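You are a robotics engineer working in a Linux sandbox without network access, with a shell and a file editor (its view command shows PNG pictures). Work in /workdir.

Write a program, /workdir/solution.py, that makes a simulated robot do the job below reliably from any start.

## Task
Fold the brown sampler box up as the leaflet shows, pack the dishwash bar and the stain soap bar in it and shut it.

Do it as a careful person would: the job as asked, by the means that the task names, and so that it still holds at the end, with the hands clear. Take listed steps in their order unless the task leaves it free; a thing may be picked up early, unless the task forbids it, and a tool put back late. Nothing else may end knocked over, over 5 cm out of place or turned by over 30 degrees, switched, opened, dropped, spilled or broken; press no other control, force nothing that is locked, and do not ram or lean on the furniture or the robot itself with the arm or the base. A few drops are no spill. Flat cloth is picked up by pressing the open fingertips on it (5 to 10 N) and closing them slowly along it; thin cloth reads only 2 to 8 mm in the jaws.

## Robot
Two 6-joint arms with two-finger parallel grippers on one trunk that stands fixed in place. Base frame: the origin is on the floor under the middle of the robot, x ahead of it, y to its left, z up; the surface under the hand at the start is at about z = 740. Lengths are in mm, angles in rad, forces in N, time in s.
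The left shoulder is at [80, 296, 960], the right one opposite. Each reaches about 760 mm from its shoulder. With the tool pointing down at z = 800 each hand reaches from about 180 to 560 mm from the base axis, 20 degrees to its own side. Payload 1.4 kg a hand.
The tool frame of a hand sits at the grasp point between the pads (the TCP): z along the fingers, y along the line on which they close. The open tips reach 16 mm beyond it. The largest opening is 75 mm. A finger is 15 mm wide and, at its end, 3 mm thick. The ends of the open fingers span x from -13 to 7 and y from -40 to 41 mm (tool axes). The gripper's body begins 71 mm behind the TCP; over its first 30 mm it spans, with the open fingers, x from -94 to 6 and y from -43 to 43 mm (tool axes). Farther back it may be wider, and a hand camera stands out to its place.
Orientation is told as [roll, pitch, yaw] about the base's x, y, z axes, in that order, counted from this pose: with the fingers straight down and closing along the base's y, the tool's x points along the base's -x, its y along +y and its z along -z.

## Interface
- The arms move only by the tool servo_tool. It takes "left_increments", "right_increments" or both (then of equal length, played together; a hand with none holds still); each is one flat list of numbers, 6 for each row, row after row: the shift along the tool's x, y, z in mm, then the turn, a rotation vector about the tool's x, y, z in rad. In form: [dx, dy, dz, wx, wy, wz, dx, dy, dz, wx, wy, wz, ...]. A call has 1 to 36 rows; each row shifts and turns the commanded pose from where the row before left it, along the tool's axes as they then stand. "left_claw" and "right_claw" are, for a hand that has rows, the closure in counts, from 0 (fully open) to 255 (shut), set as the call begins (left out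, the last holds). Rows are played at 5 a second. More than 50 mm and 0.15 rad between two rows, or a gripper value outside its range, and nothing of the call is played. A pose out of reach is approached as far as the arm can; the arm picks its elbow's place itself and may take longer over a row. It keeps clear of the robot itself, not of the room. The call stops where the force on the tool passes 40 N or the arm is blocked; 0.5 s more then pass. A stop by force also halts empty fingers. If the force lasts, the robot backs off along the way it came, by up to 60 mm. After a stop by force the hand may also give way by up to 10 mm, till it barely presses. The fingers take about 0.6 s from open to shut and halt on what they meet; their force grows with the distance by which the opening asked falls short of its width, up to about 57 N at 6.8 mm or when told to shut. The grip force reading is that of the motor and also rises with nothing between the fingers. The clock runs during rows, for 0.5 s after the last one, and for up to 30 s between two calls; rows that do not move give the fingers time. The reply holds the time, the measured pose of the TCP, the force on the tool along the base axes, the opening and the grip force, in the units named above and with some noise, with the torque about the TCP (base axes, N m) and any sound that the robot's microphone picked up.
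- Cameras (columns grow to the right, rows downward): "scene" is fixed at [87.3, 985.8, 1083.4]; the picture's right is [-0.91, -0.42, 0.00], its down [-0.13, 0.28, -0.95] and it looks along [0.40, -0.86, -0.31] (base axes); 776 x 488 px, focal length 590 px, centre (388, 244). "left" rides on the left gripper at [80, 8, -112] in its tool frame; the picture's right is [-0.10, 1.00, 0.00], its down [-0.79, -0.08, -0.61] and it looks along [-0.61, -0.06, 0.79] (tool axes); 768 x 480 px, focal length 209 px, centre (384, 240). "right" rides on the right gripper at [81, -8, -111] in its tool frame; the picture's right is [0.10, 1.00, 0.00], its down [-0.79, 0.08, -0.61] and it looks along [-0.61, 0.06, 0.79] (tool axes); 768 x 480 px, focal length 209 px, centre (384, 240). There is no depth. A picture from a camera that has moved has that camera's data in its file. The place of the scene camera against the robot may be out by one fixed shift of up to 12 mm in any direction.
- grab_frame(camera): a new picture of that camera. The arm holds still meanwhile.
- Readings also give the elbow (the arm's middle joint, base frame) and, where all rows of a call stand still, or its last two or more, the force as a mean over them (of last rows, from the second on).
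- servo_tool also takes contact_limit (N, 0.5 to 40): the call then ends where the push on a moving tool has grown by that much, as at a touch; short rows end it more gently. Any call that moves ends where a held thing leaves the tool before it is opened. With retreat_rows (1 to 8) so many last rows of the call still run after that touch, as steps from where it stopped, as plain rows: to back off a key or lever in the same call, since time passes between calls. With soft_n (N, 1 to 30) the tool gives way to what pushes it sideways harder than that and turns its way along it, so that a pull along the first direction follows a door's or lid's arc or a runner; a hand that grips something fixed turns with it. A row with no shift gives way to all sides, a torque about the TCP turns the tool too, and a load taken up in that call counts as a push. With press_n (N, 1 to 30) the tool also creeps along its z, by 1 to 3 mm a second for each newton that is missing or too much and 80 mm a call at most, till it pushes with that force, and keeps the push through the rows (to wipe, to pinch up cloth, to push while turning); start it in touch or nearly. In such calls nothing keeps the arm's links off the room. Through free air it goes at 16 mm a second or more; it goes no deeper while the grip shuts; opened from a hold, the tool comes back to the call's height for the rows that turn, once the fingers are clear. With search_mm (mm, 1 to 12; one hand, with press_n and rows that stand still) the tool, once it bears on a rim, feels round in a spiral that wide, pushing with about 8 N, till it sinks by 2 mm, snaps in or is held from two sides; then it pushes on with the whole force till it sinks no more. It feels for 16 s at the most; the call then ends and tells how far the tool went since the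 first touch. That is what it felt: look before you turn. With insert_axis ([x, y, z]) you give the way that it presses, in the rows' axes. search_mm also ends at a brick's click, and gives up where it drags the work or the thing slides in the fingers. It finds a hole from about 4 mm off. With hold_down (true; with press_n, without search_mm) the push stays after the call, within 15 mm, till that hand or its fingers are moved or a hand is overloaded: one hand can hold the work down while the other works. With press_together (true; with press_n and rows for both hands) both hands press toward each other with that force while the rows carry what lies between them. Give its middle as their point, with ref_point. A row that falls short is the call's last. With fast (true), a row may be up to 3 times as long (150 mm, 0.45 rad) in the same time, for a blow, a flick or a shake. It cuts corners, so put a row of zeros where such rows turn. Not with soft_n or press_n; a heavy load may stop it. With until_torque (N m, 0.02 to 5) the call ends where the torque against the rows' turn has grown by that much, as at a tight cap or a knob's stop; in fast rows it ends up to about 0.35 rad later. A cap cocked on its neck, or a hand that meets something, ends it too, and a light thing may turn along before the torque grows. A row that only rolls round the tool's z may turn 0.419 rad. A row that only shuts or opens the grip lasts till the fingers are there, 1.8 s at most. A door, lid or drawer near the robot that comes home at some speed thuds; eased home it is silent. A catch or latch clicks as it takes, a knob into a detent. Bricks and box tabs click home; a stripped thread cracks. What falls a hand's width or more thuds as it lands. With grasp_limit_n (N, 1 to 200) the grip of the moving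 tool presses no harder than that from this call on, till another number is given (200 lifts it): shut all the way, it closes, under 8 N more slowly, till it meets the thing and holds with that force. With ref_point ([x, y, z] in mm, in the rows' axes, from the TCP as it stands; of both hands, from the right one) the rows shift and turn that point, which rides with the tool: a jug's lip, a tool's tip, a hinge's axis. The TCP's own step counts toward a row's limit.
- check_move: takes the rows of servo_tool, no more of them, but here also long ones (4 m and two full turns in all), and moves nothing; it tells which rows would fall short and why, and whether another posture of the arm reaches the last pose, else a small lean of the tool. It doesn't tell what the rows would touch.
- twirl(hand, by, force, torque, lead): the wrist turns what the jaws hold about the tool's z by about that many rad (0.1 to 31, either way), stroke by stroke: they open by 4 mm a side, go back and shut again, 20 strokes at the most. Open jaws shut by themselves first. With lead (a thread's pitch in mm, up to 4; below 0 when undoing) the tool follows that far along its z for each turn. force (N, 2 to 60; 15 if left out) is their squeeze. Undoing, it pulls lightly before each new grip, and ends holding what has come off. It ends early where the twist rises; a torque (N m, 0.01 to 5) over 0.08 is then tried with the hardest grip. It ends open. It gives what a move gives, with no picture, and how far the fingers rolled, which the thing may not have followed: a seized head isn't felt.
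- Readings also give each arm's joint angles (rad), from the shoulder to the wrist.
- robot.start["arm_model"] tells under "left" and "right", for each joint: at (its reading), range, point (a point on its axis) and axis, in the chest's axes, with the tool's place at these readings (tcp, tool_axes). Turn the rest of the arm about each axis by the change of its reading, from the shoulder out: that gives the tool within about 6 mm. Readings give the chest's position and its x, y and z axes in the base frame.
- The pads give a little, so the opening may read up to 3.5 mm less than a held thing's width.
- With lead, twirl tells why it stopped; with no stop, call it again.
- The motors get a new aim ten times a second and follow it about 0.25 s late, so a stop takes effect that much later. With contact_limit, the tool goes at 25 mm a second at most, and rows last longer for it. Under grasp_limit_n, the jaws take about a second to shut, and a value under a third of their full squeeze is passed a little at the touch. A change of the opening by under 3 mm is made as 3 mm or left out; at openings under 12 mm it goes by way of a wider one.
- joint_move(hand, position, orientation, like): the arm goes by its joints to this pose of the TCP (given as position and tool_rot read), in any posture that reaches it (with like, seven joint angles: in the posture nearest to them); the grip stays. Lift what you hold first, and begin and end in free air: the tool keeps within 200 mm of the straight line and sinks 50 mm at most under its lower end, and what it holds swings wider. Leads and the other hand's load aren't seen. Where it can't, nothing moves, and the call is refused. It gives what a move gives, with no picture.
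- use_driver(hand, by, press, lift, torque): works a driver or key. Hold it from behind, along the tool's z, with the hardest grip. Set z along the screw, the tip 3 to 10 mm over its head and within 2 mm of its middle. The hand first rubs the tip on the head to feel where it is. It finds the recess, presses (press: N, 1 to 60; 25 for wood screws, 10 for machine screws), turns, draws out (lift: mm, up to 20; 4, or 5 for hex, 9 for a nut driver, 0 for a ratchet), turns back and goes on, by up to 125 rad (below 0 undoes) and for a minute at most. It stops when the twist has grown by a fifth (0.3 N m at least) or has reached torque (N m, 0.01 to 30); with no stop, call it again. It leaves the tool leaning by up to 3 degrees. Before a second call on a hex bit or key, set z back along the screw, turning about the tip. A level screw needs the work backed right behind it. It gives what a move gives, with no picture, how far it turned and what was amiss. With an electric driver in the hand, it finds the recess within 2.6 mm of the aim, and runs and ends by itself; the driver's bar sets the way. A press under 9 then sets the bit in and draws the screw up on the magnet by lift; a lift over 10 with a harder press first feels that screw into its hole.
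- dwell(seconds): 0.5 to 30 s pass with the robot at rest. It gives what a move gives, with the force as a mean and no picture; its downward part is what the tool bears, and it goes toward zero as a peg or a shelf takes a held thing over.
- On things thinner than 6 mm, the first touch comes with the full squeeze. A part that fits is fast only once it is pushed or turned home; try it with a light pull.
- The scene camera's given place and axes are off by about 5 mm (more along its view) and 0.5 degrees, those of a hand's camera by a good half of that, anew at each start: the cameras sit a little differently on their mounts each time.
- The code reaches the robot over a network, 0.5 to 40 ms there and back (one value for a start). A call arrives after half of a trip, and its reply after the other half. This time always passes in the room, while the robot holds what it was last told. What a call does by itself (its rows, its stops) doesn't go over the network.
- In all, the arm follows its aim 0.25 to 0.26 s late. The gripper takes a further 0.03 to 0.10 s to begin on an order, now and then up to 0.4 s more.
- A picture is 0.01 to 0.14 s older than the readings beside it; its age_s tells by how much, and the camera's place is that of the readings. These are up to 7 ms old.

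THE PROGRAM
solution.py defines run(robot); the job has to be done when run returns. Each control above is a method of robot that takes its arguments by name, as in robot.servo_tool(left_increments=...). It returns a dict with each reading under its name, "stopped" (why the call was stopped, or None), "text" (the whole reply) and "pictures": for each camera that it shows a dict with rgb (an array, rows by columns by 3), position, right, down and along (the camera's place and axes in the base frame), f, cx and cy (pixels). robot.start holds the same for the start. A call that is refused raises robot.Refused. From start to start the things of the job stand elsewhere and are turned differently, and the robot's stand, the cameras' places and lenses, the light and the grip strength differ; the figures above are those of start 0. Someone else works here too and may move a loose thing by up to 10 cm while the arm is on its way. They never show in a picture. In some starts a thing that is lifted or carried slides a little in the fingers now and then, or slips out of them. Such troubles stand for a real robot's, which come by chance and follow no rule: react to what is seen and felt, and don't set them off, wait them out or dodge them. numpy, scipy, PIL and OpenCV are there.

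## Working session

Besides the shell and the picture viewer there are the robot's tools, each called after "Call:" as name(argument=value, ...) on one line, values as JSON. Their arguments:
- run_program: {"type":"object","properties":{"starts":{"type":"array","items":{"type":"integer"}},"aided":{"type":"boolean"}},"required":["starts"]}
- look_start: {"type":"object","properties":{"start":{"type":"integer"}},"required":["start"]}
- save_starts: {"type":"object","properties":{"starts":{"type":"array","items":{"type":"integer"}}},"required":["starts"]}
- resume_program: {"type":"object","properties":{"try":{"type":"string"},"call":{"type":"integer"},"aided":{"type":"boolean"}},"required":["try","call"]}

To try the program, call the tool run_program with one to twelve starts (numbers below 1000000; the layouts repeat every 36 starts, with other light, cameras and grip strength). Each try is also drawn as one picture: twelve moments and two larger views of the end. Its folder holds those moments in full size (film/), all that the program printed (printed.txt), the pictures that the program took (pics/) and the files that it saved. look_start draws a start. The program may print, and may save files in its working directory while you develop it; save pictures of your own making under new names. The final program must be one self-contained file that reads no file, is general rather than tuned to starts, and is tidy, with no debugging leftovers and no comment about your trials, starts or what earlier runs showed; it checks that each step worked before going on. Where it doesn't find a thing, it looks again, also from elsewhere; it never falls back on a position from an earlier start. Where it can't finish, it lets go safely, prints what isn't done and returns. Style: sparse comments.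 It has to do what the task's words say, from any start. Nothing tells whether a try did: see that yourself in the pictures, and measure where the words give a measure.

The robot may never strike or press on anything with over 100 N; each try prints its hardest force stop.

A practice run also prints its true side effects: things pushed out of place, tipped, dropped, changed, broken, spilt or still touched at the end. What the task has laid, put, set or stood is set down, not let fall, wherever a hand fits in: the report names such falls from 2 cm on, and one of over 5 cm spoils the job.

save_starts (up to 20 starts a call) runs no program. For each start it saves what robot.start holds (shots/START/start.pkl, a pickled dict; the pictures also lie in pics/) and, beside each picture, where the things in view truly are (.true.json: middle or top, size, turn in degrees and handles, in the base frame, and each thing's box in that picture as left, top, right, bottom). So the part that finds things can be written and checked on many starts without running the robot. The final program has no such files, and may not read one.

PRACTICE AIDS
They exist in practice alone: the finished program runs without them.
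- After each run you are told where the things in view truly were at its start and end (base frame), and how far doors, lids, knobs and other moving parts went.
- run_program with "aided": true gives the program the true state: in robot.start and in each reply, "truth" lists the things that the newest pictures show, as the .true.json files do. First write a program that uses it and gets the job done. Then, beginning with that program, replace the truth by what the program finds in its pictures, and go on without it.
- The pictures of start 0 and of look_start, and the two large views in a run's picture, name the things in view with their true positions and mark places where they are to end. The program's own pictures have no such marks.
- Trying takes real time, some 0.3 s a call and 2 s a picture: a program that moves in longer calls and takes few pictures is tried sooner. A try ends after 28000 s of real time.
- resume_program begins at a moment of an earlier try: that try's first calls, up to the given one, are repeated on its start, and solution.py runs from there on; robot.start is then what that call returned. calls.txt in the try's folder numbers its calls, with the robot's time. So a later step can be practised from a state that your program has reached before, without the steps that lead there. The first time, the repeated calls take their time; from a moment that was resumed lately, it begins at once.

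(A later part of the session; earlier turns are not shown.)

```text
truly, parts that move: brown sampler box left lid wing turns from 90 (shut) to 0 (open) degrees: 0 at the start, 0 to 160.2 on the way, 94.1 at the end; brown sampler box left back ear turns from 90 (shut) to 0 (open) degrees: 0 at the start, -22.4 to 172.1 on the way, 89.5 at the end; brown sampler box lid flap turns from 90 (shut) to 0 (open) degrees: 0 at the start, 0 to 135.9 on the way, 87.1 at the end; brown sampler box lid turns from 90 (shut) to 0 (open) degrees: 0 at the start, -2.6 to 92.8 on the way, 92.7 at the end; brown sampler box back wall turns from 90 (shut) to 0 (open) degrees: -0 at the start, -2.3 to 90.5 on the way, 87.9 at the end; brown sampler box left side turns from 90 (shut) to 0 (open) degrees: -0 at the start, -0 to 145.9 on the way, 89.4 at the end; brown sampler box inner wall turns from 90 (shut) to 0 (open) degrees: 0 at the start, 0 to 127.8 on the way, 91.2 at the end; brown sampler box wall top turns from 90 (shut) to 0 (open) degrees: -0 at the start, -0.4 to 89.4 on the way, 88 at the end
The box is folded, packed and shut.

start 268: the program ran to its end; ended at 1196 s after 823 calls; force stops 1, the hardest at 40 N; side effects: none; picture: runs/086_start268/film.png
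truly, at the start (base frame, mm): brown sampler box middle [466.0, 60.0, 741.0], turned 34.0 degrees; dishwash bar middle [423.0, -315.0, 749.0], turned -37.0 degrees; brown sampler box inside top [465.0, 62.0, 743.0], turned 34.0 degrees; stain soap bar middle [607.0, -315.0, 749.0], turned -131.0 degrees; brown sampler box lid flap middle [290.0, 324.0, 741.0], turned to 0.0 degrees (shut 90.0, open 0.0); brown sampler box right lid wing middle [431.0, 301.0, 741.0], turned to 0.0 degrees (shut 90.0, open 0.0); brown sampler box lid middle [346.0, 240.0, 741.0], turned to 0.0 degrees (shut 90.0, open 0.0); brown sampler box left lid wing middle [257.0, 185.0, 741.0], turned to -0.0 degrees (shut 90.0, open 0.0); brown sampler box back wall middle [404.0, 152.0, 741.0], turned to -0.0 degrees (shut 90.0, open 0.0); brown sampler box right back ear middle [502.0, 214.0, 741.0], turned to 0.0 degrees (shut 90.0, open 0.0); brown sampler box left back ear middle [310.0, 86.0, 741.0], turned to 0.0 degrees (shut 90.0, open 0.0)
truly, at the end (base frame, mm): brown sampler box middle [402.0, 25.0, 741.0], turned 3.0 degrees; dishwash bar middle [432.0, 32.0, 752.0], turned 94.0 degrees; brown sampler box inside top [402.0, 26.0, 743.0], turned 3.0 degrees; stain soap bar middle [367.0, 20.0, 752.0], turned -88.0 degrees; brown sampler box left front ear middle [349.0, -56.0, 771.0], turned to 89.6 degrees (shut 90.0, open 0.0); brown sampler box wall top middle [406.0, -54.0, 800.0], turned to 89.3 degrees (shut 90.0, open 0.0); brown sampler box front wall middle [406.0, -57.0, 771.0], turned to 89.5 degrees (shut 90.0, open 0.0); brown sampler box inner wall middle [406.0, -50.0, 771.0], turned to 90.0 degrees (shut 90.0, open 0.0); brown sampler box lid flap middle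 [406.0, -45.0, 775.0], turned to 87.5 degrees (shut 90.0, open 0.0); brown sampler box left back ear middle [341.0, 100.0, 771.0], turned to 89.6 degrees (shut 90.0, open 0.0); brown sampler box left side middle [316.0, 21.0, 771.0], turned to 89.4 degrees (shut 90.0, open 0.0); brown sampler box back wall middle [398.0, 107.0, 771.0], turned to 87.8 degrees (shut 90.0, open 0.0); brown sampler box left lid wing middle [320.0, 25.0, 777.0], turned to 89.8 degrees (shut 90.0, open 0.0); brown sampler box lid middle [402.0, 32.0, 799.0], turned to 92.3 degrees (shut 90.0, open 0.0); brown sampler box right back ear middle [456.0, 106.0, 771.0], turned to 89.5 degrees (shut 90.0, open 0.0); brown sampler box right lid wing middle [484.0, 32.0, 777.0], turned to 91.2 degrees (shut 90.0, open 0.0)
truly, parts that move: brown sampler box lid flap turns from 90 (shut) to 0 (open) degrees: 0 at the start, 0 to 137.1 on the way, 87.5 at the end; brown sampler box right lid wing turns from 90 (shut) to 0 (open) degrees: 0 at the start, 0 to 155.9 on the way, 91.2 at the end; brown sampler box lid turns from 90 (shut) to 0 (open) degrees: 0 at the start, -2.6 to 92.6 on the way, 92.3 at the end; brown sampler box left lid wing turns from 90 (shut) to 0 (open) degrees: -0 at the start, -0 to 167.9 on the way, 89.8 at the end; brown sampler box back wall turns from 90 (shut) to 0 (open) degrees: -0 at the start, -2.2 to 90.4 on the way, 87.8 at the end; brown sampler box right back ear turns from 90 (shut) to 0 (open) degrees: 0 at the start, -27.4 to 172.1 on the way, 89.5 at the end; brown sampler box left back ear turns from 90 (shut) to 0 (open) degrees: 0 at the start, -24.2 to 172.1 on the way, 89.6 at the end; brown sampler box left front ear turns from 90 (shut) to 0 (open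) degrees: -0 at the start, -24 to 172.1 on the way, 89.6 at the end
The box is folded, packed and shut.
```

View /workdir/runs/086_start262/film.png

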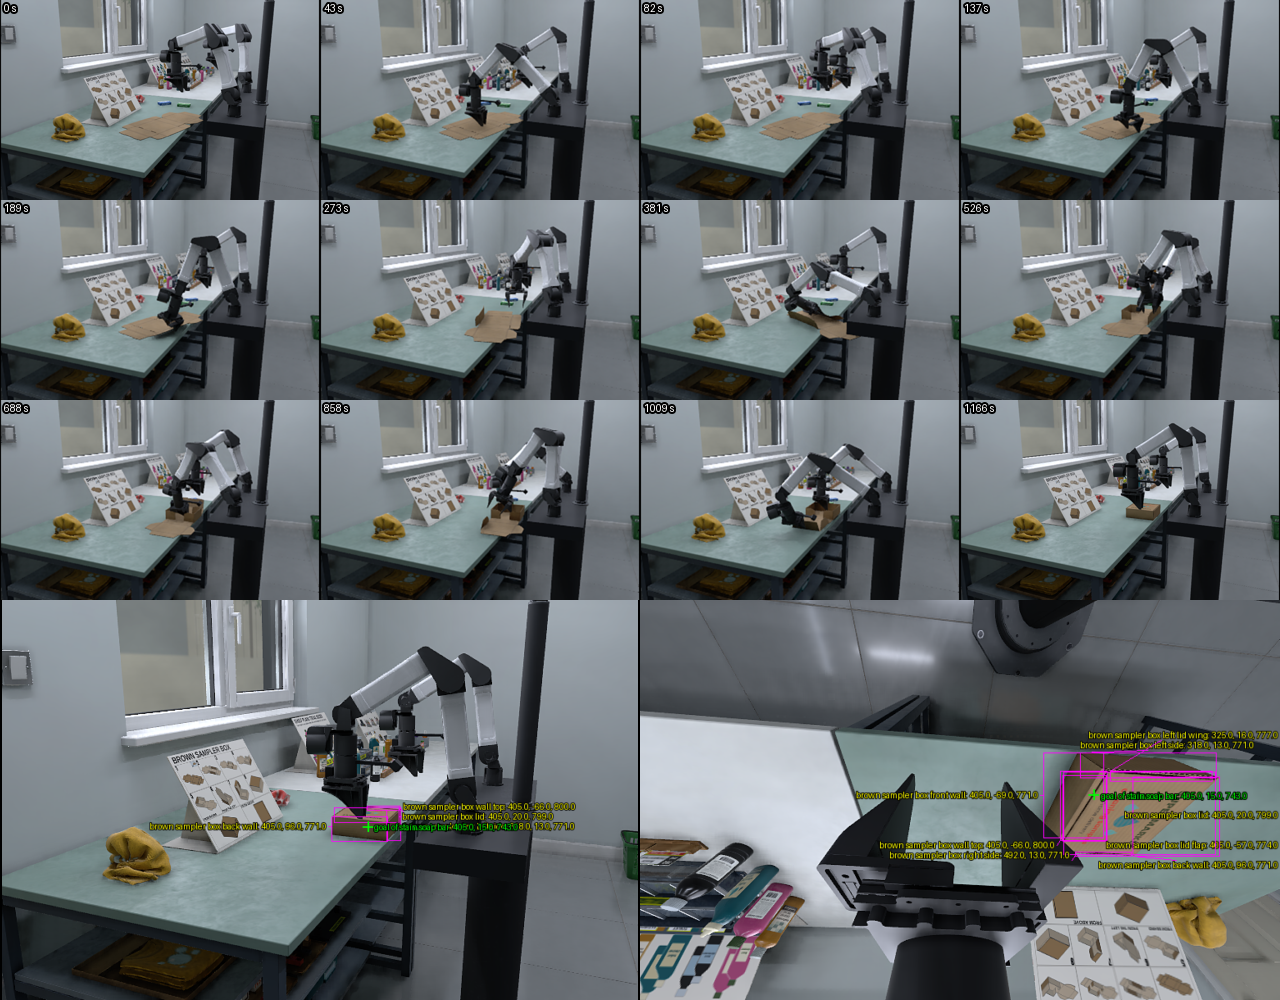

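```bash
cd /workdir; for d in runs/086_*; do echo "$d: $(cat $d/printed.txt | tr '\n' ' ')"; done; ls runs/086_start262 runs/086_start262/film | head -40; grep -i "stop" runs/086_start262/calls.txt | head
```

```text
runs/086_start253: The box is folded, packed and shut. 
runs/086_start254: The box is folded, packed and shut. 
runs/086_start256: The box is folded, packed and shut. 
runs/086_start257: The box is folded, packed and shut. 
runs/086_start259: The box is folded, packed and shut. 
runs/086_start260: The box is folded, packed and shut. 
runs/086_start261: The box is folded, packed and shut. 
runs/086_start262: The box is folded, packed and shut. 
runs/086_start263: The box is folded, packed and shut. 
runs/086_start265: The box is folded, packed and shut. 
runs/086_start266: The box is folded, packed and shut. 
runs/086_start268: The box is folded, packed and shut. 
runs/086_start262:
calls.txt
film
film.png
pics
printed.txt
solution.py

runs/086_start262/film:
00_0s.png
01_43s.png
02_82s.png
03_137s.png
04_189s.png
05_273s.png
06_381s.png
07_526s.png
08_688s.png
09_858s.png
10_1009s.png
11_1166s.png
```

Call:
run_program(starts=[269,270,271,272,273,274,275,276,277,278,279,280])

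```text
start 269: the program ran to its end; ended at 1177 s after 811 calls; force stops 0; side effects: none; picture: runs/087_start269/film.png
truly, at the start (base frame, mm): brown sampler box middle [405.0, -54.0, 741.0], turned 7.0 degrees; dishwash bar middle [375.0, -379.0, 749.0], turned 129.0 degrees; brown sampler box inside top [405.0, -52.0, 743.0], turned 7.0 degrees; stain soap bar middle [530.0, -364.0, 749.0], turned -17.0 degrees; brown sampler box left back ear middle [277.0, 38.0, 741.0], turned to 0.0 degrees (shut 90.0, open 0.0); brown sampler box left side middle [290.0, -68.0, 741.0], turned to -0.0 degrees (shut 90.0, open 0.0); brown sampler box back wall middle [391.0, 56.0, 741.0], turned to -0.0 degrees (shut 90.0, open 0.0); brown sampler box inner wall middle [427.0, -228.0, 741.0], turned to 0.0 degrees (shut 90.0, open 0.0); brown sampler box left lid wing middle [274.0, 151.0, 741.0], turned to 0.0 degrees (shut 90.0, open 0.0); brown sampler box left front ear middle [304.0, -175.0, 741.0], turned to -0.0 degrees (shut 90.0, open 0.0); brown sampler box wall top middle [423.0, -196.0, 741.0], turned to -0.0 degrees (shut 90.0, open 0.0); brown sampler box front wall middle [419.0, -164.0, 741.0], turned to -0.0 degrees (shut 90.0, open 0.0); brown sampler box lid middle [378.0, 161.0, 741.0], turned to 0.0 degrees (shut 90.0, open 0.0); brown sampler box right back ear middle [506.0, 67.0, 741.0], turned to 0.0 degrees (shut 90.0, open 0.0); brown sampler box right side middle [520.0, -40.0, 741.0], turned to -0.0 degrees (shut 90.0, open 0.0); brown sampler box right lid wing middle [481.0, 177.0, 741.0], turned to 0.0 degrees (shut 90.0, open 0.0)
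truly, at the end (base frame, mm): brown sampler box middle [370.0, 27.0, 741.0], turned -1.0 degrees; dishwash bar middle [401.0, 22.0, 752.0], turned -91.0 degrees; brown sampler box inside top [370.0, 28.0, 743.0], turned -1.0 degrees; stain soap bar middle [333.0, 18.0, 752.0], turned 89.0 degrees; brown sampler box wall top middle [369.0, -52.0, 800.0], turned to 88.1 degrees (shut 90.0, open 0.0); brown sampler box left front ear middle [311.0, -51.0, 771.0], turned to 89.6 degrees (shut 90.0, open 0.0); brown sampler box front wall middle [369.0, -55.0, 771.0], turned to 89.5 degrees (shut 90.0, open 0.0); brown sampler box inner wall middle [369.0, -48.0, 771.0], turned to 91.2 degrees (shut 90.0, open 0.0); brown sampler box lid flap middle [369.0, -44.0, 773.0], turned to 87.1 degrees (shut 90.0, open 0.0); brown sampler box left back ear middle [314.0, 106.0, 771.0], turned to 89.5 degrees (shut 90.0, open 0.0); brown sampler box back wall middle [371.0, 109.0, 771.0], turned to 87.9 degrees (shut 90.0, open 0.0); brown sampler box right back ear middle [428.0, 104.0, 771.0], turned to 89.6 degrees (shut 90.0, open 0.0); brown sampler box left side middle [283.0, 28.0, 771.0], turned to 89.6 degrees (shut 90.0, open 0.0); brown sampler box left lid wing middle [288.0, 32.0, 776.0], turned to 90.2 degrees (shut 90.0, open 0.0); brown sampler box lid middle [370.0, 34.0, 799.0], turned to 92.8 degrees (shut 90.0, open 0.0); brown sampler box right lid wing middle [452.0, 29.0, 776.0], turned to 89.1 degrees (shut 90.0, open 0.0)
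truly, parts that move: brown sampler box left back ear turns from 90 (shut) to 0 (open) degrees: 0 at the start, -25.6 to 172.1 on the way, 89.5 at the end; brown sampler box left side turns from 90 (shut) to 0 (open) degrees: -0 at the start, -0 to 147 on the way, 89.6 at the end; brown sampler box back wall turns from 90 (shut) to 0 (open) degrees: -0 at the start, -2.2 to 90.4 on the way, 87.9 at the end; brown sampler box inner wall turns from 90 (shut) to 0 (open) degrees: 0 at the start, 0 to 130.5 on the way, 91.2 at the end; brown sampler box left lid wing turns from 90 (shut) to 0 (open) degrees: 0 at the start, 0 to 154 on the way, 90.2 at the end; brown sampler box left front ear turns from 90 (shut) to 0 (open) degrees: -0 at the start, -25.3 to 172.1 on the way, 89.6 at the end; brown sampler box wall top turns from 90 (shut) to 0 (open) degrees: -0 at the start, -0.9 to 90.4 on the way, 88.1 at the end; brown sampler box front wall turns from 90 (shut) to 0 (open) degrees: -0 at the start, -0.2 to 90.5 on the way, 89.5 at the end
The box is folded, packed and shut.

start 270: the program ran to its end; ended at 1210 s after 821 calls; force stops 1, the hardest at 40 N; side effects: none; picture: runs/087_start270/film.png
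truly, at the start (base frame, mm): brown sampler box middle [456.0, 145.0, 741.0], turned -9.0 degrees; dishwash bar middle [365.0, -337.0, 749.0], turned 43.0 degrees; brown sampler box inside top [456.0, 147.0, 743.0], turned -9.0 degrees; stain soap bar middle [510.0, -321.0, 749.0], turned 82.0 degrees; brown sampler box left front ear middle [325.0, 57.0, 741.0], turned to -0.0 degrees (shut 90.0, open 0.0); brown sampler box left side middle [341.0, 164.0, 741.0], turned to -0.0 degrees (shut 90.0, open 0.0); brown sampler box wall top middle [433.0, 4.0, 741.0], turned to -0.0 degrees (shut 90.0, open 0.0); brown sampler box front wall middle [438.0, 36.0, 741.0], turned to -0.0 degrees (shut 90.0, open 0.0); brown sampler box inner wall middle [428.0, -27.0, 741.0], turned to 0.0 degrees (shut 90.0, open 0.0); brown sampler box left back ear middle [358.0, 270.0, 741.0], turned to 0.0 degrees (shut 90.0, open 0.0); brown sampler box right front ear middle [553.0, 21.0, 741.0], turned to -0.0 degrees (shut 90.0, open 0.0); brown sampler box back wall middle [473.0, 255.0, 741.0], turned to -0.0 degrees (shut 90.0, open 0.0); brown sampler box right side middle [570.0, 127.0, 741.0], turned to -0.0 degrees (shut 90.0, open 0.0); brown sampler box left lid wing middle [387.0, 379.0, 741.0], turned to 0.0 degrees (shut 90.0, open 0.0); brown sampler box right back ear middle [587.0, 234.0, 741.0], turned to 0.0 degrees (shut 90.0, open 0.0); brown sampler box lid middle [490.0, 359.0, 741.0], turned to 0.0 degrees (shut 90.0, open 0.0)
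truly, at the end (base frame, mm): brown sampler box middle [359.0, 43.0, 741.0], turned 1.0 degrees; dishwash bar middle [390.0, 42.0, 752.0], turned 91.0 degrees; brown sampler box inside top [359.0, 45.0, 743.0], turned 1.0 degrees; stain soap bar middle [325.0, 42.0, 752.0], turned 90.0 degrees; brown sampler box wall top middle [360.0, -35.0, 800.0], turned to 88.4 degrees (shut 90.0, open 0.0); brown sampler box front wall middle [360.0, -39.0, 771.0], turned to 89.5 degrees (shut 90.0, open 0.0); brown sampler box inner wall middle [360.0, -32.0, 771.0], turned to 90.9 degrees (shut 90.0, open 0.0); brown sampler box left back ear middle [300.0, 121.0, 771.0], turned to 89.7 degrees (shut 90.0, open 0.0); brown sampler box lid flap middle [360.0, -27.0, 773.0], turned to 87.1 degrees (shut 90.0, open 0.0); brown sampler box back wall middle [358.0, 126.0, 771.0], turned to 87.9 degrees (shut 90.0, open 0.0); brown sampler box right back ear middle [415.0, 122.0, 771.0], turned to 89.5 degrees (shut 90.0, open 0.0); brown sampler box left side middle [272.0, 42.0, 771.0], turned to 89.5 degrees (shut 90.0, open 0.0); brown sampler box lid middle [359.0, 50.0, 799.0], turned to 92.8 degrees (shut 90.0, open 0.0); brown sampler box left lid wing middle [278.0, 46.0, 776.0], turned to 92.3 degrees (shut 90.0, open 0.0); brown sampler box right lid wing middle [439.0, 48.0, 776.0], turned to 94.7 degrees (shut 90.0, open 0.0); brown sampler box right side middle [446.0, 44.0, 771.0], turned to 89.5 degrees (shut 90.0, open 0.0)
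truly, parts that move: brown sampler box left front ear turns from 90 (shut) to 0 (open) degrees: -0 at the start, -27.3 to 172.1 on the way, 89.6 at the end; brown sampler box left side turns from 90 (shut) to 0 (open) degrees: -0 at the start, -0 to 147.6 on the way, 89.5 at the end; brown sampler box wall top turns from 90 (shut) to 0 (open) degrees: -0 at the start, -1.5 to 90 on the way, 88.4 at the end; brown sampler box front wall turns from 90 (shut) to 0 (open) degrees: -0 at the start, -0.8 to 90.5 on the way, 89.5 at the end; brown sampler box inner wall turns from 90 (shut) to 0 (open) degrees: 0 at the start, -0.1 to 132.7 on the way, 90.9 at the end; brown sampler box left back ear turns from 90 (shut) to 0 (open) degrees: 0 at the start, -27.6 to 172.1 on the way, 89.7 at the end; brown sampler box right front ear turns from 90 (shut) to 0 (open) degrees: -0 at the start, -24.5 to 172.1 on the way, 89.6 at the end; brown sampler box back wall turns from 90 (shut) to 0 (open) degrees: -0 at the start, -2.3 to 90.4 on the way, 87.9 at the end
The box is folded, packed and shut.

start 271: the program ran to its end; ended at 1172 s after 786 calls; force stops 0; side effects: none; picture: runs/087_start271/film.png
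truly, at the start (base frame, mm): brown sampler box middle [527.0, 232.0, 741.0], turned -170.0 degrees; dishwash bar middle [466.0, -248.0, 749.0], turned 38.0 degrees; brown sampler box inside top [527.0, 230.0, 743.0], turned -170.0 degrees; stain soap bar middle [618.0, -279.0, 749.0], turned -18.0 degrees; brown sampler box right front ear middle [394.0, 317.0, 741.0], turned to -0.0 degrees (shut 90.0, open 0.0); brown sampler box inner wall middle [496.0, 404.0, 741.0], turned to 0.0 degrees (shut 90.0, open 0.0); brown sampler box wall top middle [502.0, 373.0, 741.0], turned to -0.0 degrees (shut 90.0, open 0.0); brown sampler box front wall middle [507.0, 341.0, 741.0], turned to -0.0 degrees (shut 90.0, open 0.0); brown sampler box right side middle [413.0, 211.0, 741.0], turned to -0.0 degrees (shut 90.0, open 0.0)
truly, at the end (base frame, mm): brown sampler box middle [409.0, 14.0, 741.0], turned 2.0 degrees; dishwash bar middle [440.0, 15.0, 752.0], turned 92.0 degrees; brown sampler box inside top [409.0, 16.0, 743.0], turned 2.0 degrees; stain soap bar middle [375.0, 10.0, 752.0], turned 91.0 degrees; brown sampler box wall top middle [412.0, -64.0, 800.0], turned to 88.1 degrees (shut 90.0, open 0.0); brown sampler box front wall middle [412.0, -68.0, 771.0], turned to 89.5 degrees (shut 90.0, open 0.0); brown sampler box inner wall middle [411.0, -61.0, 771.0], turned to 91.1 degrees (shut 90.0, open 0.0); brown sampler box lid flap middle [411.0, -56.0, 774.0], turned to 87.2 degrees (shut 90.0, open 0.0); brown sampler box left side middle [322.0, 11.0, 771.0], turned to 89.4 degrees (shut 90.0, open 0.0); brown sampler box left lid wing middle [328.0, 15.0, 776.0], turned to 93.8 degrees (shut 90.0, open 0.0); brown sampler box left back ear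 middle [348.0, 90.0, 771.0], turned to 89.6 degrees (shut 90.0, open 0.0); brown sampler box lid middle [408.0, 21.0, 799.0], turned to 92.6 degrees (shut 90.0, open 0.0); brown sampler box back wall middle [405.0, 97.0, 771.0], turned to 87.9 degrees (shut 90.0, open 0.0); brown sampler box right back ear middle [463.0, 95.0, 771.0], turned to 89.5 degrees (shut 90.0, open 0.0); brown sampler box right lid wing middle [488.0, 21.0, 776.0], turned to 95.5 degrees (shut 90.0, open 0.0); brown sampler box right side middle [495.0, 17.0, 771.0], turned to 89.4 degrees (shut 90.0, open 0.0)
truly, parts that move: brown sampler box right front ear turns from 90 (shut) to 0 (open) degrees: -0 at the start, -24.8 to 172.1 on the way, 89.6 at the end; brown sampler box inner wall turns from 90 (shut) to 0 (open) degrees: 0 at the start, 0 to 131.1 on the way, 91.1 at the end; brown sampler box wall top turns from 90 (shut) to 0 (open) degrees: -0 at the start, -1.2 to 89.4 on the way, 88.1 at the end; brown sampler box front wall turns from 90 (shut) to 0 (open) degrees: -0 at the start, -0.2 to 90.5 on the way, 89.5 at the end; brown sampler box right side turns from 90 (shut) to 0 (open) degrees: -0 at the start, -0 to 146.8 on the way, 89.4 at the end; brown sampler box right lid wing turns from 90 (shut) to 0 (open) degrees: 0 at the start, 0 to 162.6 on the way, 95.5 at the end; brown sampler box lid flap turns from 90 (shut) to 0 (open) degrees: 0 at the start, 0 to 136.6 on the way, 87.2 at the end; brown sampler box lid turns from 90 (shut) to 0 (open) degrees: 0 at the start, -3.1 to 92.7 on the way, 92.6 at the end
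The box is folded, packed and shut.

start 272: the program ran to its end; ended at 1159 s after 815 calls; force stops 3, the hardest at 40 N; side effects: none; picture: runs/087_start272/film.png
truly, at the start (base frame, mm): brown sampler box middle [457.0, 128.0, 741.0], turned 41.0 degrees; dishwash bar middle [356.0, -187.0, 749.0], turned -161.0 degrees; brown sampler box inside top [456.0, 129.0, 743.0], turned 41.0 degrees; stain soap bar middle [497.0, -214.0, 749.0], turned -48.0 degrees; brown sampler box left front ear middle [439.0, -29.0, 741.0], turned to -0.0 degrees (shut 90.0, open 0.0); brown sampler box lid flap middle [250.0, 369.0, 741.0], turned to 0.0 degrees (shut 90.0, open 0.0); brown sampler box right lid wing middle [393.0, 363.0, 741.0], turned to 0.0 degrees (shut 90.0, open 0.0); brown sampler box left side middle [369.0, 53.0, 741.0], turned to 0.0 degrees (shut 90.0, open 0.0); brown sampler box lid middle [316.0, 292.0, 741.0], turned to -0.0 degrees (shut 90.0, open 0.0); brown sampler box wall top middle [550.0, 19.0, 741.0], turned to 0.0 degrees (shut 90.0, open 0.0); brown sampler box inner wall middle [571.0, -5.0, 741.0], turned to 0.0 degrees (shut 90.0, open 0.0); brown sampler box left lid wing middle [234.0, 227.0, 741.0], turned to 0.0 degrees (shut 90.0, open 0.0); brown sampler box front wall middle [529.0, 44.0, 741.0], turned to -0.0 degrees (shut 90.0, open 0.0); brown sampler box back wall middle [385.0, 212.0, 741.0], turned to -0.0 degrees (shut 90.0, open 0.0); brown sampler box right back ear middle [474.0, 285.0, 741.0], turned to 0.0 degrees (shut 90.0, open 0.0); brown sampler box left back ear middle [299.0, 135.0, 741.0], turned to 0.0 degrees (shut 90.0, open 0.0)
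truly, at the end (base frame, mm): brown sampler box middle [362.0, 24.0, 741.0], turned -2.0 degrees; dishwash bar middle [394.0, 17.0, 752.0], turned -93.0 degrees; brown sampler box inside top [362.0, 26.0, 743.0], turned -2.0 degrees; stain soap bar middle [328.0, 21.0, 752.0], turned 88.0 degrees; brown sampler box wall top middle [359.0, -54.0, 800.0], turned to 87.5 degrees (shut 90.0, open 0.0); brown sampler box front wall middle [359.0, -58.0, 771.0], turned to 89.5 degrees (shut 90.0, open 0.0); brown sampler box inner wall middle [359.0, -50.0, 771.0], turned to 91.8 degrees (shut 90.0, open 0.0); brown sampler box lid flap middle [360.0, -46.0, 775.0], turned to 87.7 degrees (shut 90.0, open 0.0); brown sampler box left back ear middle [307.0, 104.0, 771.0], turned to 89.8 degrees (shut 90.0, open 0.0); brown sampler box back wall middle [365.0, 107.0, 771.0], turned to 87.8 degrees (shut 90.0, open 0.0); brown sampler box right back ear middle [422.0, 101.0, 771.0], turned to 89.5 degrees (shut 90.0, open 0.0); brown sampler box left side middle [275.0, 27.0, 771.0], turned to 89.4 degrees (shut 90.0, open 0.0); brown sampler box left lid wing middle [280.0, 31.0, 777.0], turned to 89.5 degrees (shut 90.0, open 0.0); brown sampler box lid middle [362.0, 31.0, 799.0], turned to 92.2 degrees (shut 90.0, open 0.0); brown sampler box right lid wing middle [442.0, 25.0, 777.0], turned to 95.8 degrees (shut 90.0, open 0.0); brown sampler box right side middle [449.0, 21.0, 771.0], turned to 89.4 degrees (shut 90.0, open 0.0)
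truly, parts that move: brown sampler box left front ear turns from 90 (shut) to 0 (open) degrees: -0 at the start, -24.3 to 172.1 on the way, 89.6 at the end; brown sampler box lid flap turns from 90 (shut) to 0 (open) degrees: 0 at the start, 0 to 136.2 on the way, 87.7 at the end; brown sampler box right lid wing turns from 90 (shut) to 0 (open) degrees: 0 at the start, 0 to 163.4 on the way, 95.8 at the end; brown sampler box left side turns from 90 (shut) to 0 (open) degrees: 0 at the start, 0 to 146.6 on the way, 89.4 at the end; brown sampler box lid turns from 90 (shut) to 0 (open) degrees: -0 at the start, -2.5 to 92.5 on the way, 92.2 at the end; brown sampler box wall top turns from 90 (shut) to 0 (open) degrees: 0 at the start, -0.1 to 88.7 on the way, 87.5 at the end; brown sampler box inner wall turns from 90 (shut) to 0 (open) degrees: 0 at the start, 0 to 128.2 on the way, 91.8 at the end; brown sampler box left lid wing turns from 90 (shut) to 0 (open) degrees: 0 at the start, 0 to 160.9 on the way, 89.5 at the end
The box is folded, packed and shut.

start 273: the program ran to its end; ended at 1490 s after 1046 calls; force stops 2, the hardest at 45 N; side effects: none; picture: runs/087_start273/film.png
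truly, at the start (base frame, mm): brown sampler box middle [416.0, 132.0, 741.0], turned 6.0 degrees; dishwash bar middle [389.0, -262.0, 749.0], turned 141.0 degrees; brown sampler box inside top [416.0, 134.0, 743.0], turned 6.0 degrees; stain soap bar middle [535.0, -272.0, 749.0], turned 47.0 degrees; brown sampler box lid flap middle [382.0, 447.0, 741.0], turned to 0.0 degrees (shut 90.0, open 0.0); brown sampler box left lid wing middle [289.0, 339.0, 741.0], turned to 0.0 degrees (shut 90.0, open 0.0); brown sampler box lid middle [393.0, 347.0, 741.0], turned to 0.0 degrees (shut 90.0, open 0.0); brown sampler box left back ear middle [290.0, 226.0, 741.0], turned to 0.0 degrees (shut 90.0, open 0.0); brown sampler box right lid wing middle [496.0, 362.0, 741.0], turned to 0.0 degrees (shut 90.0, open 0.0); brown sampler box back wall middle [404.0, 242.0, 741.0], turned to -0.0 degrees (shut 90.0, open 0.0); trial disinfectant bottle middle [560.0, -805.0, 806.0], turned 40.0 degrees; brown sampler box right back ear middle [520.0, 251.0, 741.0], turned to 0.0 degrees (shut 90.0, open 0.0); brown sampler box left side middle [301.0, 119.0, 741.0], turned to 0.0 degrees (shut 90.0, open 0.0); trial toilet cleaner bottle middle [645.0, -794.0, 815.0], turned -70.0 degrees
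truly, at the end (base frame, mm): brown sampler box middle [451.0, -376.0, 741.0], turned 114.0 degrees; dishwash bar middle [319.0, 22.0, 749.0], turned 124.0 degrees; brown sampler box inside top [449.0, -377.0, 743.0], turned 114.0 degrees; stain soap bar middle [458.0, -408.0, 752.0], turned -155.0 degrees; brown sampler box right lid wing middle [230.0, -383.0, 809.0], turned to 81.6 degrees (shut 90.0, open 0.0); brown sampler box right back ear middle [352.0, -357.0, 771.0], turned to 81.5 degrees (shut 90.0, open 0.0); brown sampler box right side middle [415.0, -297.0, 771.0], turned to 89.1 degrees (shut 90.0, open 0.0); brown sampler box back wall middle [352.0, -421.0, 752.0], turned to 20.5 degrees (shut 90.0, open 0.0); brown sampler box lid middle [261.0, -462.0, 787.0], turned to -1.3 degrees (shut 90.0, open 0.0); brown sampler box lid flap middle [199.0, -490.0, 836.0], turned to 80.4 degrees (shut 90.0, open 0.0); brown sampler box left back ear middle [401.0, -462.0, 771.0], turned to 85.3 degrees (shut 90.0, open 0.0); brown sampler box wall top middle [522.0, -343.0, 800.0], turned to 87.1 degrees (shut 90.0, open 0.0); brown sampler box inner wall middle [519.0, -345.0, 771.0], turned to 92.2 degrees (shut 90.0, open 0.0); brown sampler box front wall middle [525.0, -342.0, 771.0], turned to 89.5 degrees (shut 90.0, open 0.0); brown sampler box left lid wing middle [299.0, -534.0, 809.0], turned to 92.6 degrees (shut 90.0, open 0.0); brown sampler box left side middle [487.0, -455.0, 771.0], turned to 89.1 degrees (shut 90.0, open 0.0)
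truly, parts that move: brown sampler box lid flap turns from 90 (shut) to 0 (open) degrees: 0 at the start, 0 to 136.5 on the way, 80.4 at the end; brown sampler box left lid wing turns from 90 (shut) to 0 (open) degrees: 0 at the start, 0 to 158.1 on the way, 92.6 at the end; brown sampler box lid turns from 90 (shut) to 0 (open) degrees: 0 at the start, -2 to 11.5 on the way, -1.3 at the end; brown sampler box left back ear turns from 90 (shut) to 0 (open) degrees: 0 at the start, -27 to 172.1 on the way, 85.3 at the end; brown sampler box right lid wing turns from 90 (shut) to 0 (open) degrees: 0 at the start, 0 to 161.7 on the way, 81.6 at the end; brown sampler box back wall turns from 90 (shut) to 0 (open) degrees: -0 at the start, -2.3 to 89.3 on the way, 20.5 at the end; brown sampler box right back ear turns from 90 (shut) to 0 (open) degrees: 0 at the start, -27 to 172.1 on the way, 81.5 at the end; brown sampler box left side turns from 90 (shut) to 0 (open) degrees: 0 at the start, 0 to 147.4 on the way, 89.1 at the end
Stopped, as the box could not be made out. Not done: packing the bars, shutting the lid.

start 274: the program ran to its end; ended at 1196 s after 803 calls; force stops 0; side effects: none; picture: runs/087_start274/film.png
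truly, at the start (base frame, mm): brown sampler box middle [478.0, 284.0, 741.0], turned -171.0 degrees; dishwash bar middle [455.0, -285.0, 749.0], turned -163.0 degrees; brown sampler box inside top [479.0, 283.0, 743.0], turned -171.0 degrees; stain soap bar middle [597.0, -274.0, 749.0], turned 5.0 degrees; brown sampler box right back ear middle [381.0, 160.0, 741.0], turned to 0.0 degrees (shut 90.0, open 0.0); brown sampler box right side middle [364.0, 266.0, 741.0], turned to -0.0 degrees (shut 90.0, open 0.0); brown sampler box back wall middle [496.0, 175.0, 741.0], turned to -0.0 degrees (shut 90.0, open 0.0); brown sampler box right lid wing middle [410.0, 51.0, 741.0], turned to 0.0 degrees (shut 90.0, open 0.0); brown sampler box right front ear middle [347.0, 372.0, 741.0], turned to -0.0 degrees (shut 90.0, open 0.0); brown sampler box lid middle [513.0, 71.0, 741.0], turned to 0.0 degrees (shut 90.0, open 0.0); brown sampler box front wall middle [461.0, 394.0, 741.0], turned to -0.0 degrees (shut 90.0, open 0.0); brown sampler box left back ear middle [609.0, 196.0, 741.0], turned to 0.0 degrees (shut 90.0, open 0.0); brown sampler box wall top middle [456.0, 426.0, 741.0], turned to -0.0 degrees (shut 90.0, open 0.0); brown sampler box left side middle [593.0, 303.0, 741.0], turned to -0.0 degrees (shut 90.0, open 0.0); brown sampler box lid flap middle [529.0, -29.0, 741.0], turned to 0.0 degrees (shut 90.0, open 0.0); brown sampler box left lid wing middle [616.0, 84.0, 741.0], turned to 0.0 degrees (shut 90.0, open 0.0)
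truly, at the end (base frame, mm): brown sampler box middle [403.0, -13.0, 741.0], turned -2.0 degrees; dishwash bar middle [435.0, -19.0, 752.0], turned -92.0 degrees; brown sampler box inside top [403.0, -11.0, 743.0], turned -2.0 degrees; stain soap bar middle [372.0, -8.0, 752.0], turned 89.0 degrees; brown sampler box left front ear middle [343.0, -89.0, 771.0], turned to 89.6 degrees (shut 90.0, open 0.0); brown sampler box wall top middle [400.0, -91.0, 800.0], turned to 88.5 degrees (shut 90.0, open 0.0); brown sampler box front wall middle [400.0, -95.0, 771.0], turned to 89.5 degrees (shut 90.0, open 0.0); brown sampler box inner wall middle [400.0, -88.0, 771.0], turned to 90.8 degrees (shut 90.0, open 0.0); brown sampler box lid flap middle [400.0, -83.0, 774.0], turned to 87.2 degrees (shut 90.0, open 0.0); brown sampler box left side middle [316.0, -10.0, 771.0], turned to 89.5 degrees (shut 90.0, open 0.0); brown sampler box left lid wing middle [320.0, -6.0, 776.0], turned to 88.2 degrees (shut 90.0, open 0.0); brown sampler box lid middle [403.0, -6.0, 799.0], turned to 92.6 degrees (shut 90.0, open 0.0); brown sampler box left back ear middle [348.0, 67.0, 771.0], turned to 89.7 degrees (shut 90.0, open 0.0); brown sampler box back wall middle [405.0, 70.0, 771.0], turned to 87.9 degrees (shut 90.0, open 0.0); brown sampler box right back ear middle [463.0, 64.0, 771.0], turned to 89.5 degrees (shut 90.0, open 0.0); brown sampler box right lid wing middle [483.0, -12.0, 776.0], turned to 94.2 degrees (shut 90.0, open 0.0)
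truly, parts that move: brown sampler box right back ear turns from 90 (shut) to 0 (open) degrees: 0 at the start, -23.2 to 172.1 on the way, 89.5 at the end; brown sampler box right side turns from 90 (shut) to 0 (open) degrees: -0 at the start, -0 to 146.1 on the way, 89.5 at the end; brown sampler box back wall turns from 90 (shut) to 0 (open) degrees: -0 at the start, -2.4 to 90.4 on the way, 87.9 at the end; brown sampler box right lid wing turns from 90 (shut) to 0 (open) degrees: 0 at the start, 0 to 160.4 on the way, 94.2 at the end; brown sampler box right front ear turns from 90 (shut) to 0 (open) degrees: -0 at the start, -22.9 to 172.1 on the way, 89.6 at the end; brown sampler box lid turns from 90 (shut) to 0 (open) degrees: 0 at the start, -2 to 92.9 on the way, 92.6 at the end; brown sampler box front wall turns from 90 (shut) to 0 (open) degrees: -0 at the start, -0.2 to 90.5 on the way, 89.5 at the end; brown sampler box left back ear turns from 90 (shut) to 0 (open) degrees: 0 at the start, -26.6 to 172.1 on the way, 89.7 at the end
The box is folded, packed and shut.

start 275: the program ran to its end; ended at 1171 s after 803 calls; force stops 1, the hardest at 40 N; side effects: none; picture: runs/087_start275/film.png
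truly, at the start (base frame, mm): brown sampler box middle [390.0, 134.0, 741.0], turned -35.0 degrees; dishwash bar middle [352.0, -268.0, 749.0], turned 16.0 degrees; brown sampler box inside top [391.0, 135.0, 743.0], turned -35.0 degrees; stain soap bar middle [469.0, -246.0, 749.0], turned 31.0 degrees; brown sampler box left front ear middle [234.0, 111.0, 741.0], turned to -0.0 degrees (shut 90.0, open 0.0); brown sampler box front wall middle [327.0, 43.0, 741.0], turned to -0.0 degrees (shut 90.0, open 0.0); brown sampler box wall top middle [309.0, 16.0, 741.0], turned to -0.0 degrees (shut 90.0, open 0.0); brown sampler box inner wall middle [291.0, -10.0, 741.0], turned to 0.0 degrees (shut 90.0, open 0.0); brown sampler box left side middle [295.0, 200.0, 741.0], turned to -0.0 degrees (shut 90.0, open 0.0); brown sampler box right front ear middle [424.0, -20.0, 741.0], turned to -0.0 degrees (shut 90.0, open 0.0); brown sampler box right side middle [485.0, 68.0, 741.0], turned to -0.0 degrees (shut 90.0, open 0.0); brown sampler box left back ear middle [356.0, 288.0, 741.0], turned to 0.0 degrees (shut 90.0, open 0.0); brown sampler box back wall middle [453.0, 225.0, 741.0], turned to -0.0 degrees (shut 90.0, open 0.0); brown sampler box right back ear middle [546.0, 157.0, 741.0], turned to 0.0 degrees (shut 90.0, open 0.0); brown sampler box left lid wing middle [429.0, 374.0, 741.0], turned to 0.0 degrees (shut 90.0, open 0.0); brown sampler box lid middle [513.0, 312.0, 741.0], turned to 0.0 degrees (shut 90.0, open 0.0)
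truly, at the end (base frame, mm): brown sampler box middle [363.0, 40.0, 741.0], turned 1.0 degrees; dishwash bar middle [395.0, 38.0, 752.0], turned 90.0 degrees; brown sampler box inside top [363.0, 41.0, 743.0], turned 1.0 degrees; stain soap bar middle [327.0, 41.0, 752.0], turned 88.0 degrees; brown sampler box wall top middle [364.0, -39.0, 800.0], turned to 88.8 degrees (shut 90.0, open 0.0); brown sampler box left front ear middle [307.0, -40.0, 771.0], turned to 89.6 degrees (shut 90.0, open 0.0); brown sampler box front wall middle [364.0, -42.0, 771.0], turned to 89.5 degrees (shut 90.0, open 0.0); brown sampler box inner wall middle [364.0, -35.0, 771.0], turned to 90.5 degrees (shut 90.0, open 0.0); brown sampler box lid flap middle [364.0, -31.0, 770.0], turned to 86.1 degrees (shut 90.0, open 0.0); brown sampler box left back ear middle [304.0, 117.0, 771.0], turned to 89.5 degrees (shut 90.0, open 0.0); brown sampler box back wall middle [361.0, 122.0, 771.0], turned to 87.9 degrees (shut 90.0, open 0.0); brown sampler box right back ear middle [419.0, 119.0, 771.0], turned to 89.5 degrees (shut 90.0, open 0.0); brown sampler box left side middle [276.0, 38.0, 771.0], turned to 89.7 degrees (shut 90.0, open 0.0); brown sampler box left lid wing middle [283.0, 43.0, 775.0], turned to 95.3 degrees (shut 90.0, open 0.0); brown sampler box lid middle [363.0, 47.0, 797.0], turned to 93.8 degrees (shut 90.0, open 0.0); brown sampler box right lid wing middle [443.0, 45.0, 775.0], turned to 94.4 degrees (shut 90.0, open 0.0)
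truly, parts that move: brown sampler box left front ear turns from 90 (shut) to 0 (open) degrees: -0 at the start, -23.9 to 172.1 on the way, 89.6 at the end; brown sampler box front wall turns from 90 (shut) to 0 (open) degrees: -0 at the start, -0.2 to 90.5 on the way, 89.5 at the end; brown sampler box wall top turns from 90 (shut) to 0 (open) degrees: -0 at the start, -0.4 to 90.1 on the way, 88.8 at the end; brown sampler box inner wall turns from 90 (shut) to 0 (open) degrees: 0 at the start, 0 to 131.1 on the way, 90.5 at the end; brown sampler box left side turns from 90 (shut) to 0 (open) degrees: -0 at the start, -0 to 146.5 on the way, 89.7 at the end; brown sampler box right front ear turns from 90 (shut) to 0 (open) degrees: -0 at the start, -26 to 172.1 on the way, 89.6 at the end; brown sampler box right side turns from 90 (shut) to 0 (open) degrees: -0 at the start, -0 to 147.2 on the way, 89.7 at the end; brown sampler box left back ear turns from 90 (shut) to 0 (open) degrees: 0 at the start, -24.1 to 172.1 on the way, 89.5 at the end
The box is folded, packed and shut.

start 276: the program ran to its end; ended at 1136 s after 759 calls; force stops 0; side effects: none; picture: runs/087_start276/film.png
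truly, at the start (base frame, mm): brown sampler box middle [461.0, 190.0, 741.0], turned -173.0 degrees; dishwash bar middle [347.0, -257.0, 749.0], turned -45.0 degrees; brown sampler box inside top [461.0, 189.0, 743.0], turned -173.0 degrees; stain soap bar middle [503.0, -266.0, 749.0], turned 109.0 degrees; brown sampler box right lid wing middle [385.0, -41.0, 741.0], turned to 0.0 degrees (shut 90.0, open 0.0); brown sampler box lid flap middle [500.0, -124.0, 741.0], turned to 0.0 degrees (shut 90.0, open 0.0); brown sampler box inner wall middle [439.0, 364.0, 741.0], turned to 0.0 degrees (shut 90.0, open 0.0); brown sampler box wall top middle [443.0, 333.0, 741.0], turned to -0.0 degrees (shut 90.0, open 0.0); brown sampler box lid middle [488.0, -24.0, 741.0], turned to 0.0 degrees (shut 90.0, open 0.0); brown sampler box right front ear middle [333.0, 283.0, 741.0], turned to -0.0 degrees (shut 90.0, open 0.0); brown sampler box front wall middle [447.0, 300.0, 741.0], turned to -0.0 degrees (shut 90.0, open 0.0); brown sampler box right back ear middle [359.0, 69.0, 741.0], turned to 0.0 degrees (shut 90.0, open 0.0); brown sampler box left front ear middle [562.0, 312.0, 741.0], turned to -0.0 degrees (shut 90.0, open 0.0); brown sampler box left lid wing middle [592.0, -14.0, 741.0], turned to 0.0 degrees (shut 90.0, open 0.0); brown sampler box back wall middle [474.0, 81.0, 741.0], turned to -0.0 degrees (shut 90.0, open 0.0); brown sampler box right side middle [346.0, 176.0, 741.0], turned to -0.0 degrees (shut 90.0, open 0.0)
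truly, at the end (base frame, mm): brown sampler box middle [361.0, 51.0, 741.0], turned 2.0 degrees; dishwash bar middle [392.0, 53.0, 752.0], turned 93.0 degrees; brown sampler box inside top [361.0, 53.0, 743.0], turned 2.0 degrees; stain soap bar middle [327.0, 49.0, 752.0], turned -88.0 degrees; brown sampler box wall top middle [365.0, -27.0, 800.0], turned to 89.2 degrees (shut 90.0, open 0.0); brown sampler box left front ear middle [307.0, -30.0, 771.0], turned to 89.6 degrees (shut 90.0, open 0.0); brown sampler box front wall middle [365.0, -31.0, 771.0], turned to 89.5 degrees (shut 90.0, open 0.0); brown sampler box inner wall middle [365.0, -24.0, 771.0], turned to 90.1 degrees (shut 90.0, open 0.0); brown sampler box lid flap middle [364.0, -19.0, 774.0], turned to 87.5 degrees (shut 90.0, open 0.0); brown sampler box left back ear middle [301.0, 127.0, 771.0], turned to 89.5 degrees (shut 90.0, open 0.0); brown sampler box back wall middle [358.0, 134.0, 771.0], turned to 87.9 degrees (shut 90.0, open 0.0); brown sampler box right back ear middle [415.0, 132.0, 771.0], turned to 89.5 degrees (shut 90.0, open 0.0); brown sampler box left side middle [275.0, 47.0, 771.0], turned to 89.4 degrees (shut 90.0, open 0.0); brown sampler box left lid wing middle [281.0, 51.0, 777.0], turned to 94.3 degrees (shut 90.0, open 0.0); brown sampler box lid middle [361.0, 58.0, 799.0], turned to 92.3 degrees (shut 90.0, open 0.0); brown sampler box right lid wing middle [441.0, 58.0, 777.0], turned to 94.9 degrees (shut 90.0, open 0.0)
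truly, parts that move: brown sampler box right lid wing turns from 90 (shut) to 0 (open) degrees: 0 at the start, 0 to 161.8 on the way, 94.9 at the end; brown sampler box lid flap turns from 90 (shut) to 0 (open) degrees: 0 at the start, 0 to 136 on the way, 87.5 at the end; brown sampler box inner wall turns from 90 (shut) to 0 (open) degrees: 0 at the start, 0 to 131.6 on the way, 90.1 at the end; brown sampler box wall top turns from 90 (shut) to 0 (open) degrees: -0 at the start, -0.5 to 90.6 on the way, 89.2 at the end; brown sampler box lid turns from 90 (shut) to 0 (open) degrees: 0 at the start, -2.6 to 92.6 on the way, 92.3 at the end; brown sampler box right front ear turns from 90 (shut) to 0 (open) degrees: -0 at the start, -22.9 to 172.1 on the way, 89.6 at the end; brown sampler box front wall turns from 90 (shut) to 0 (open) degrees: -0 at the start, -0.3 to 90.5 on the way, 89.5 at the end; brown sampler box right back ear turns from 90 (shut) to 0 (open) degrees: 0 at the start, -23.2 to 172.1 on the way, 89.5 at the end
The box is folded, packed and shut.

start 277: the program ran to its end; ended at 1177 s after 811 calls; force stops 0; side effects: none; picture: runs/087_start277/film.png
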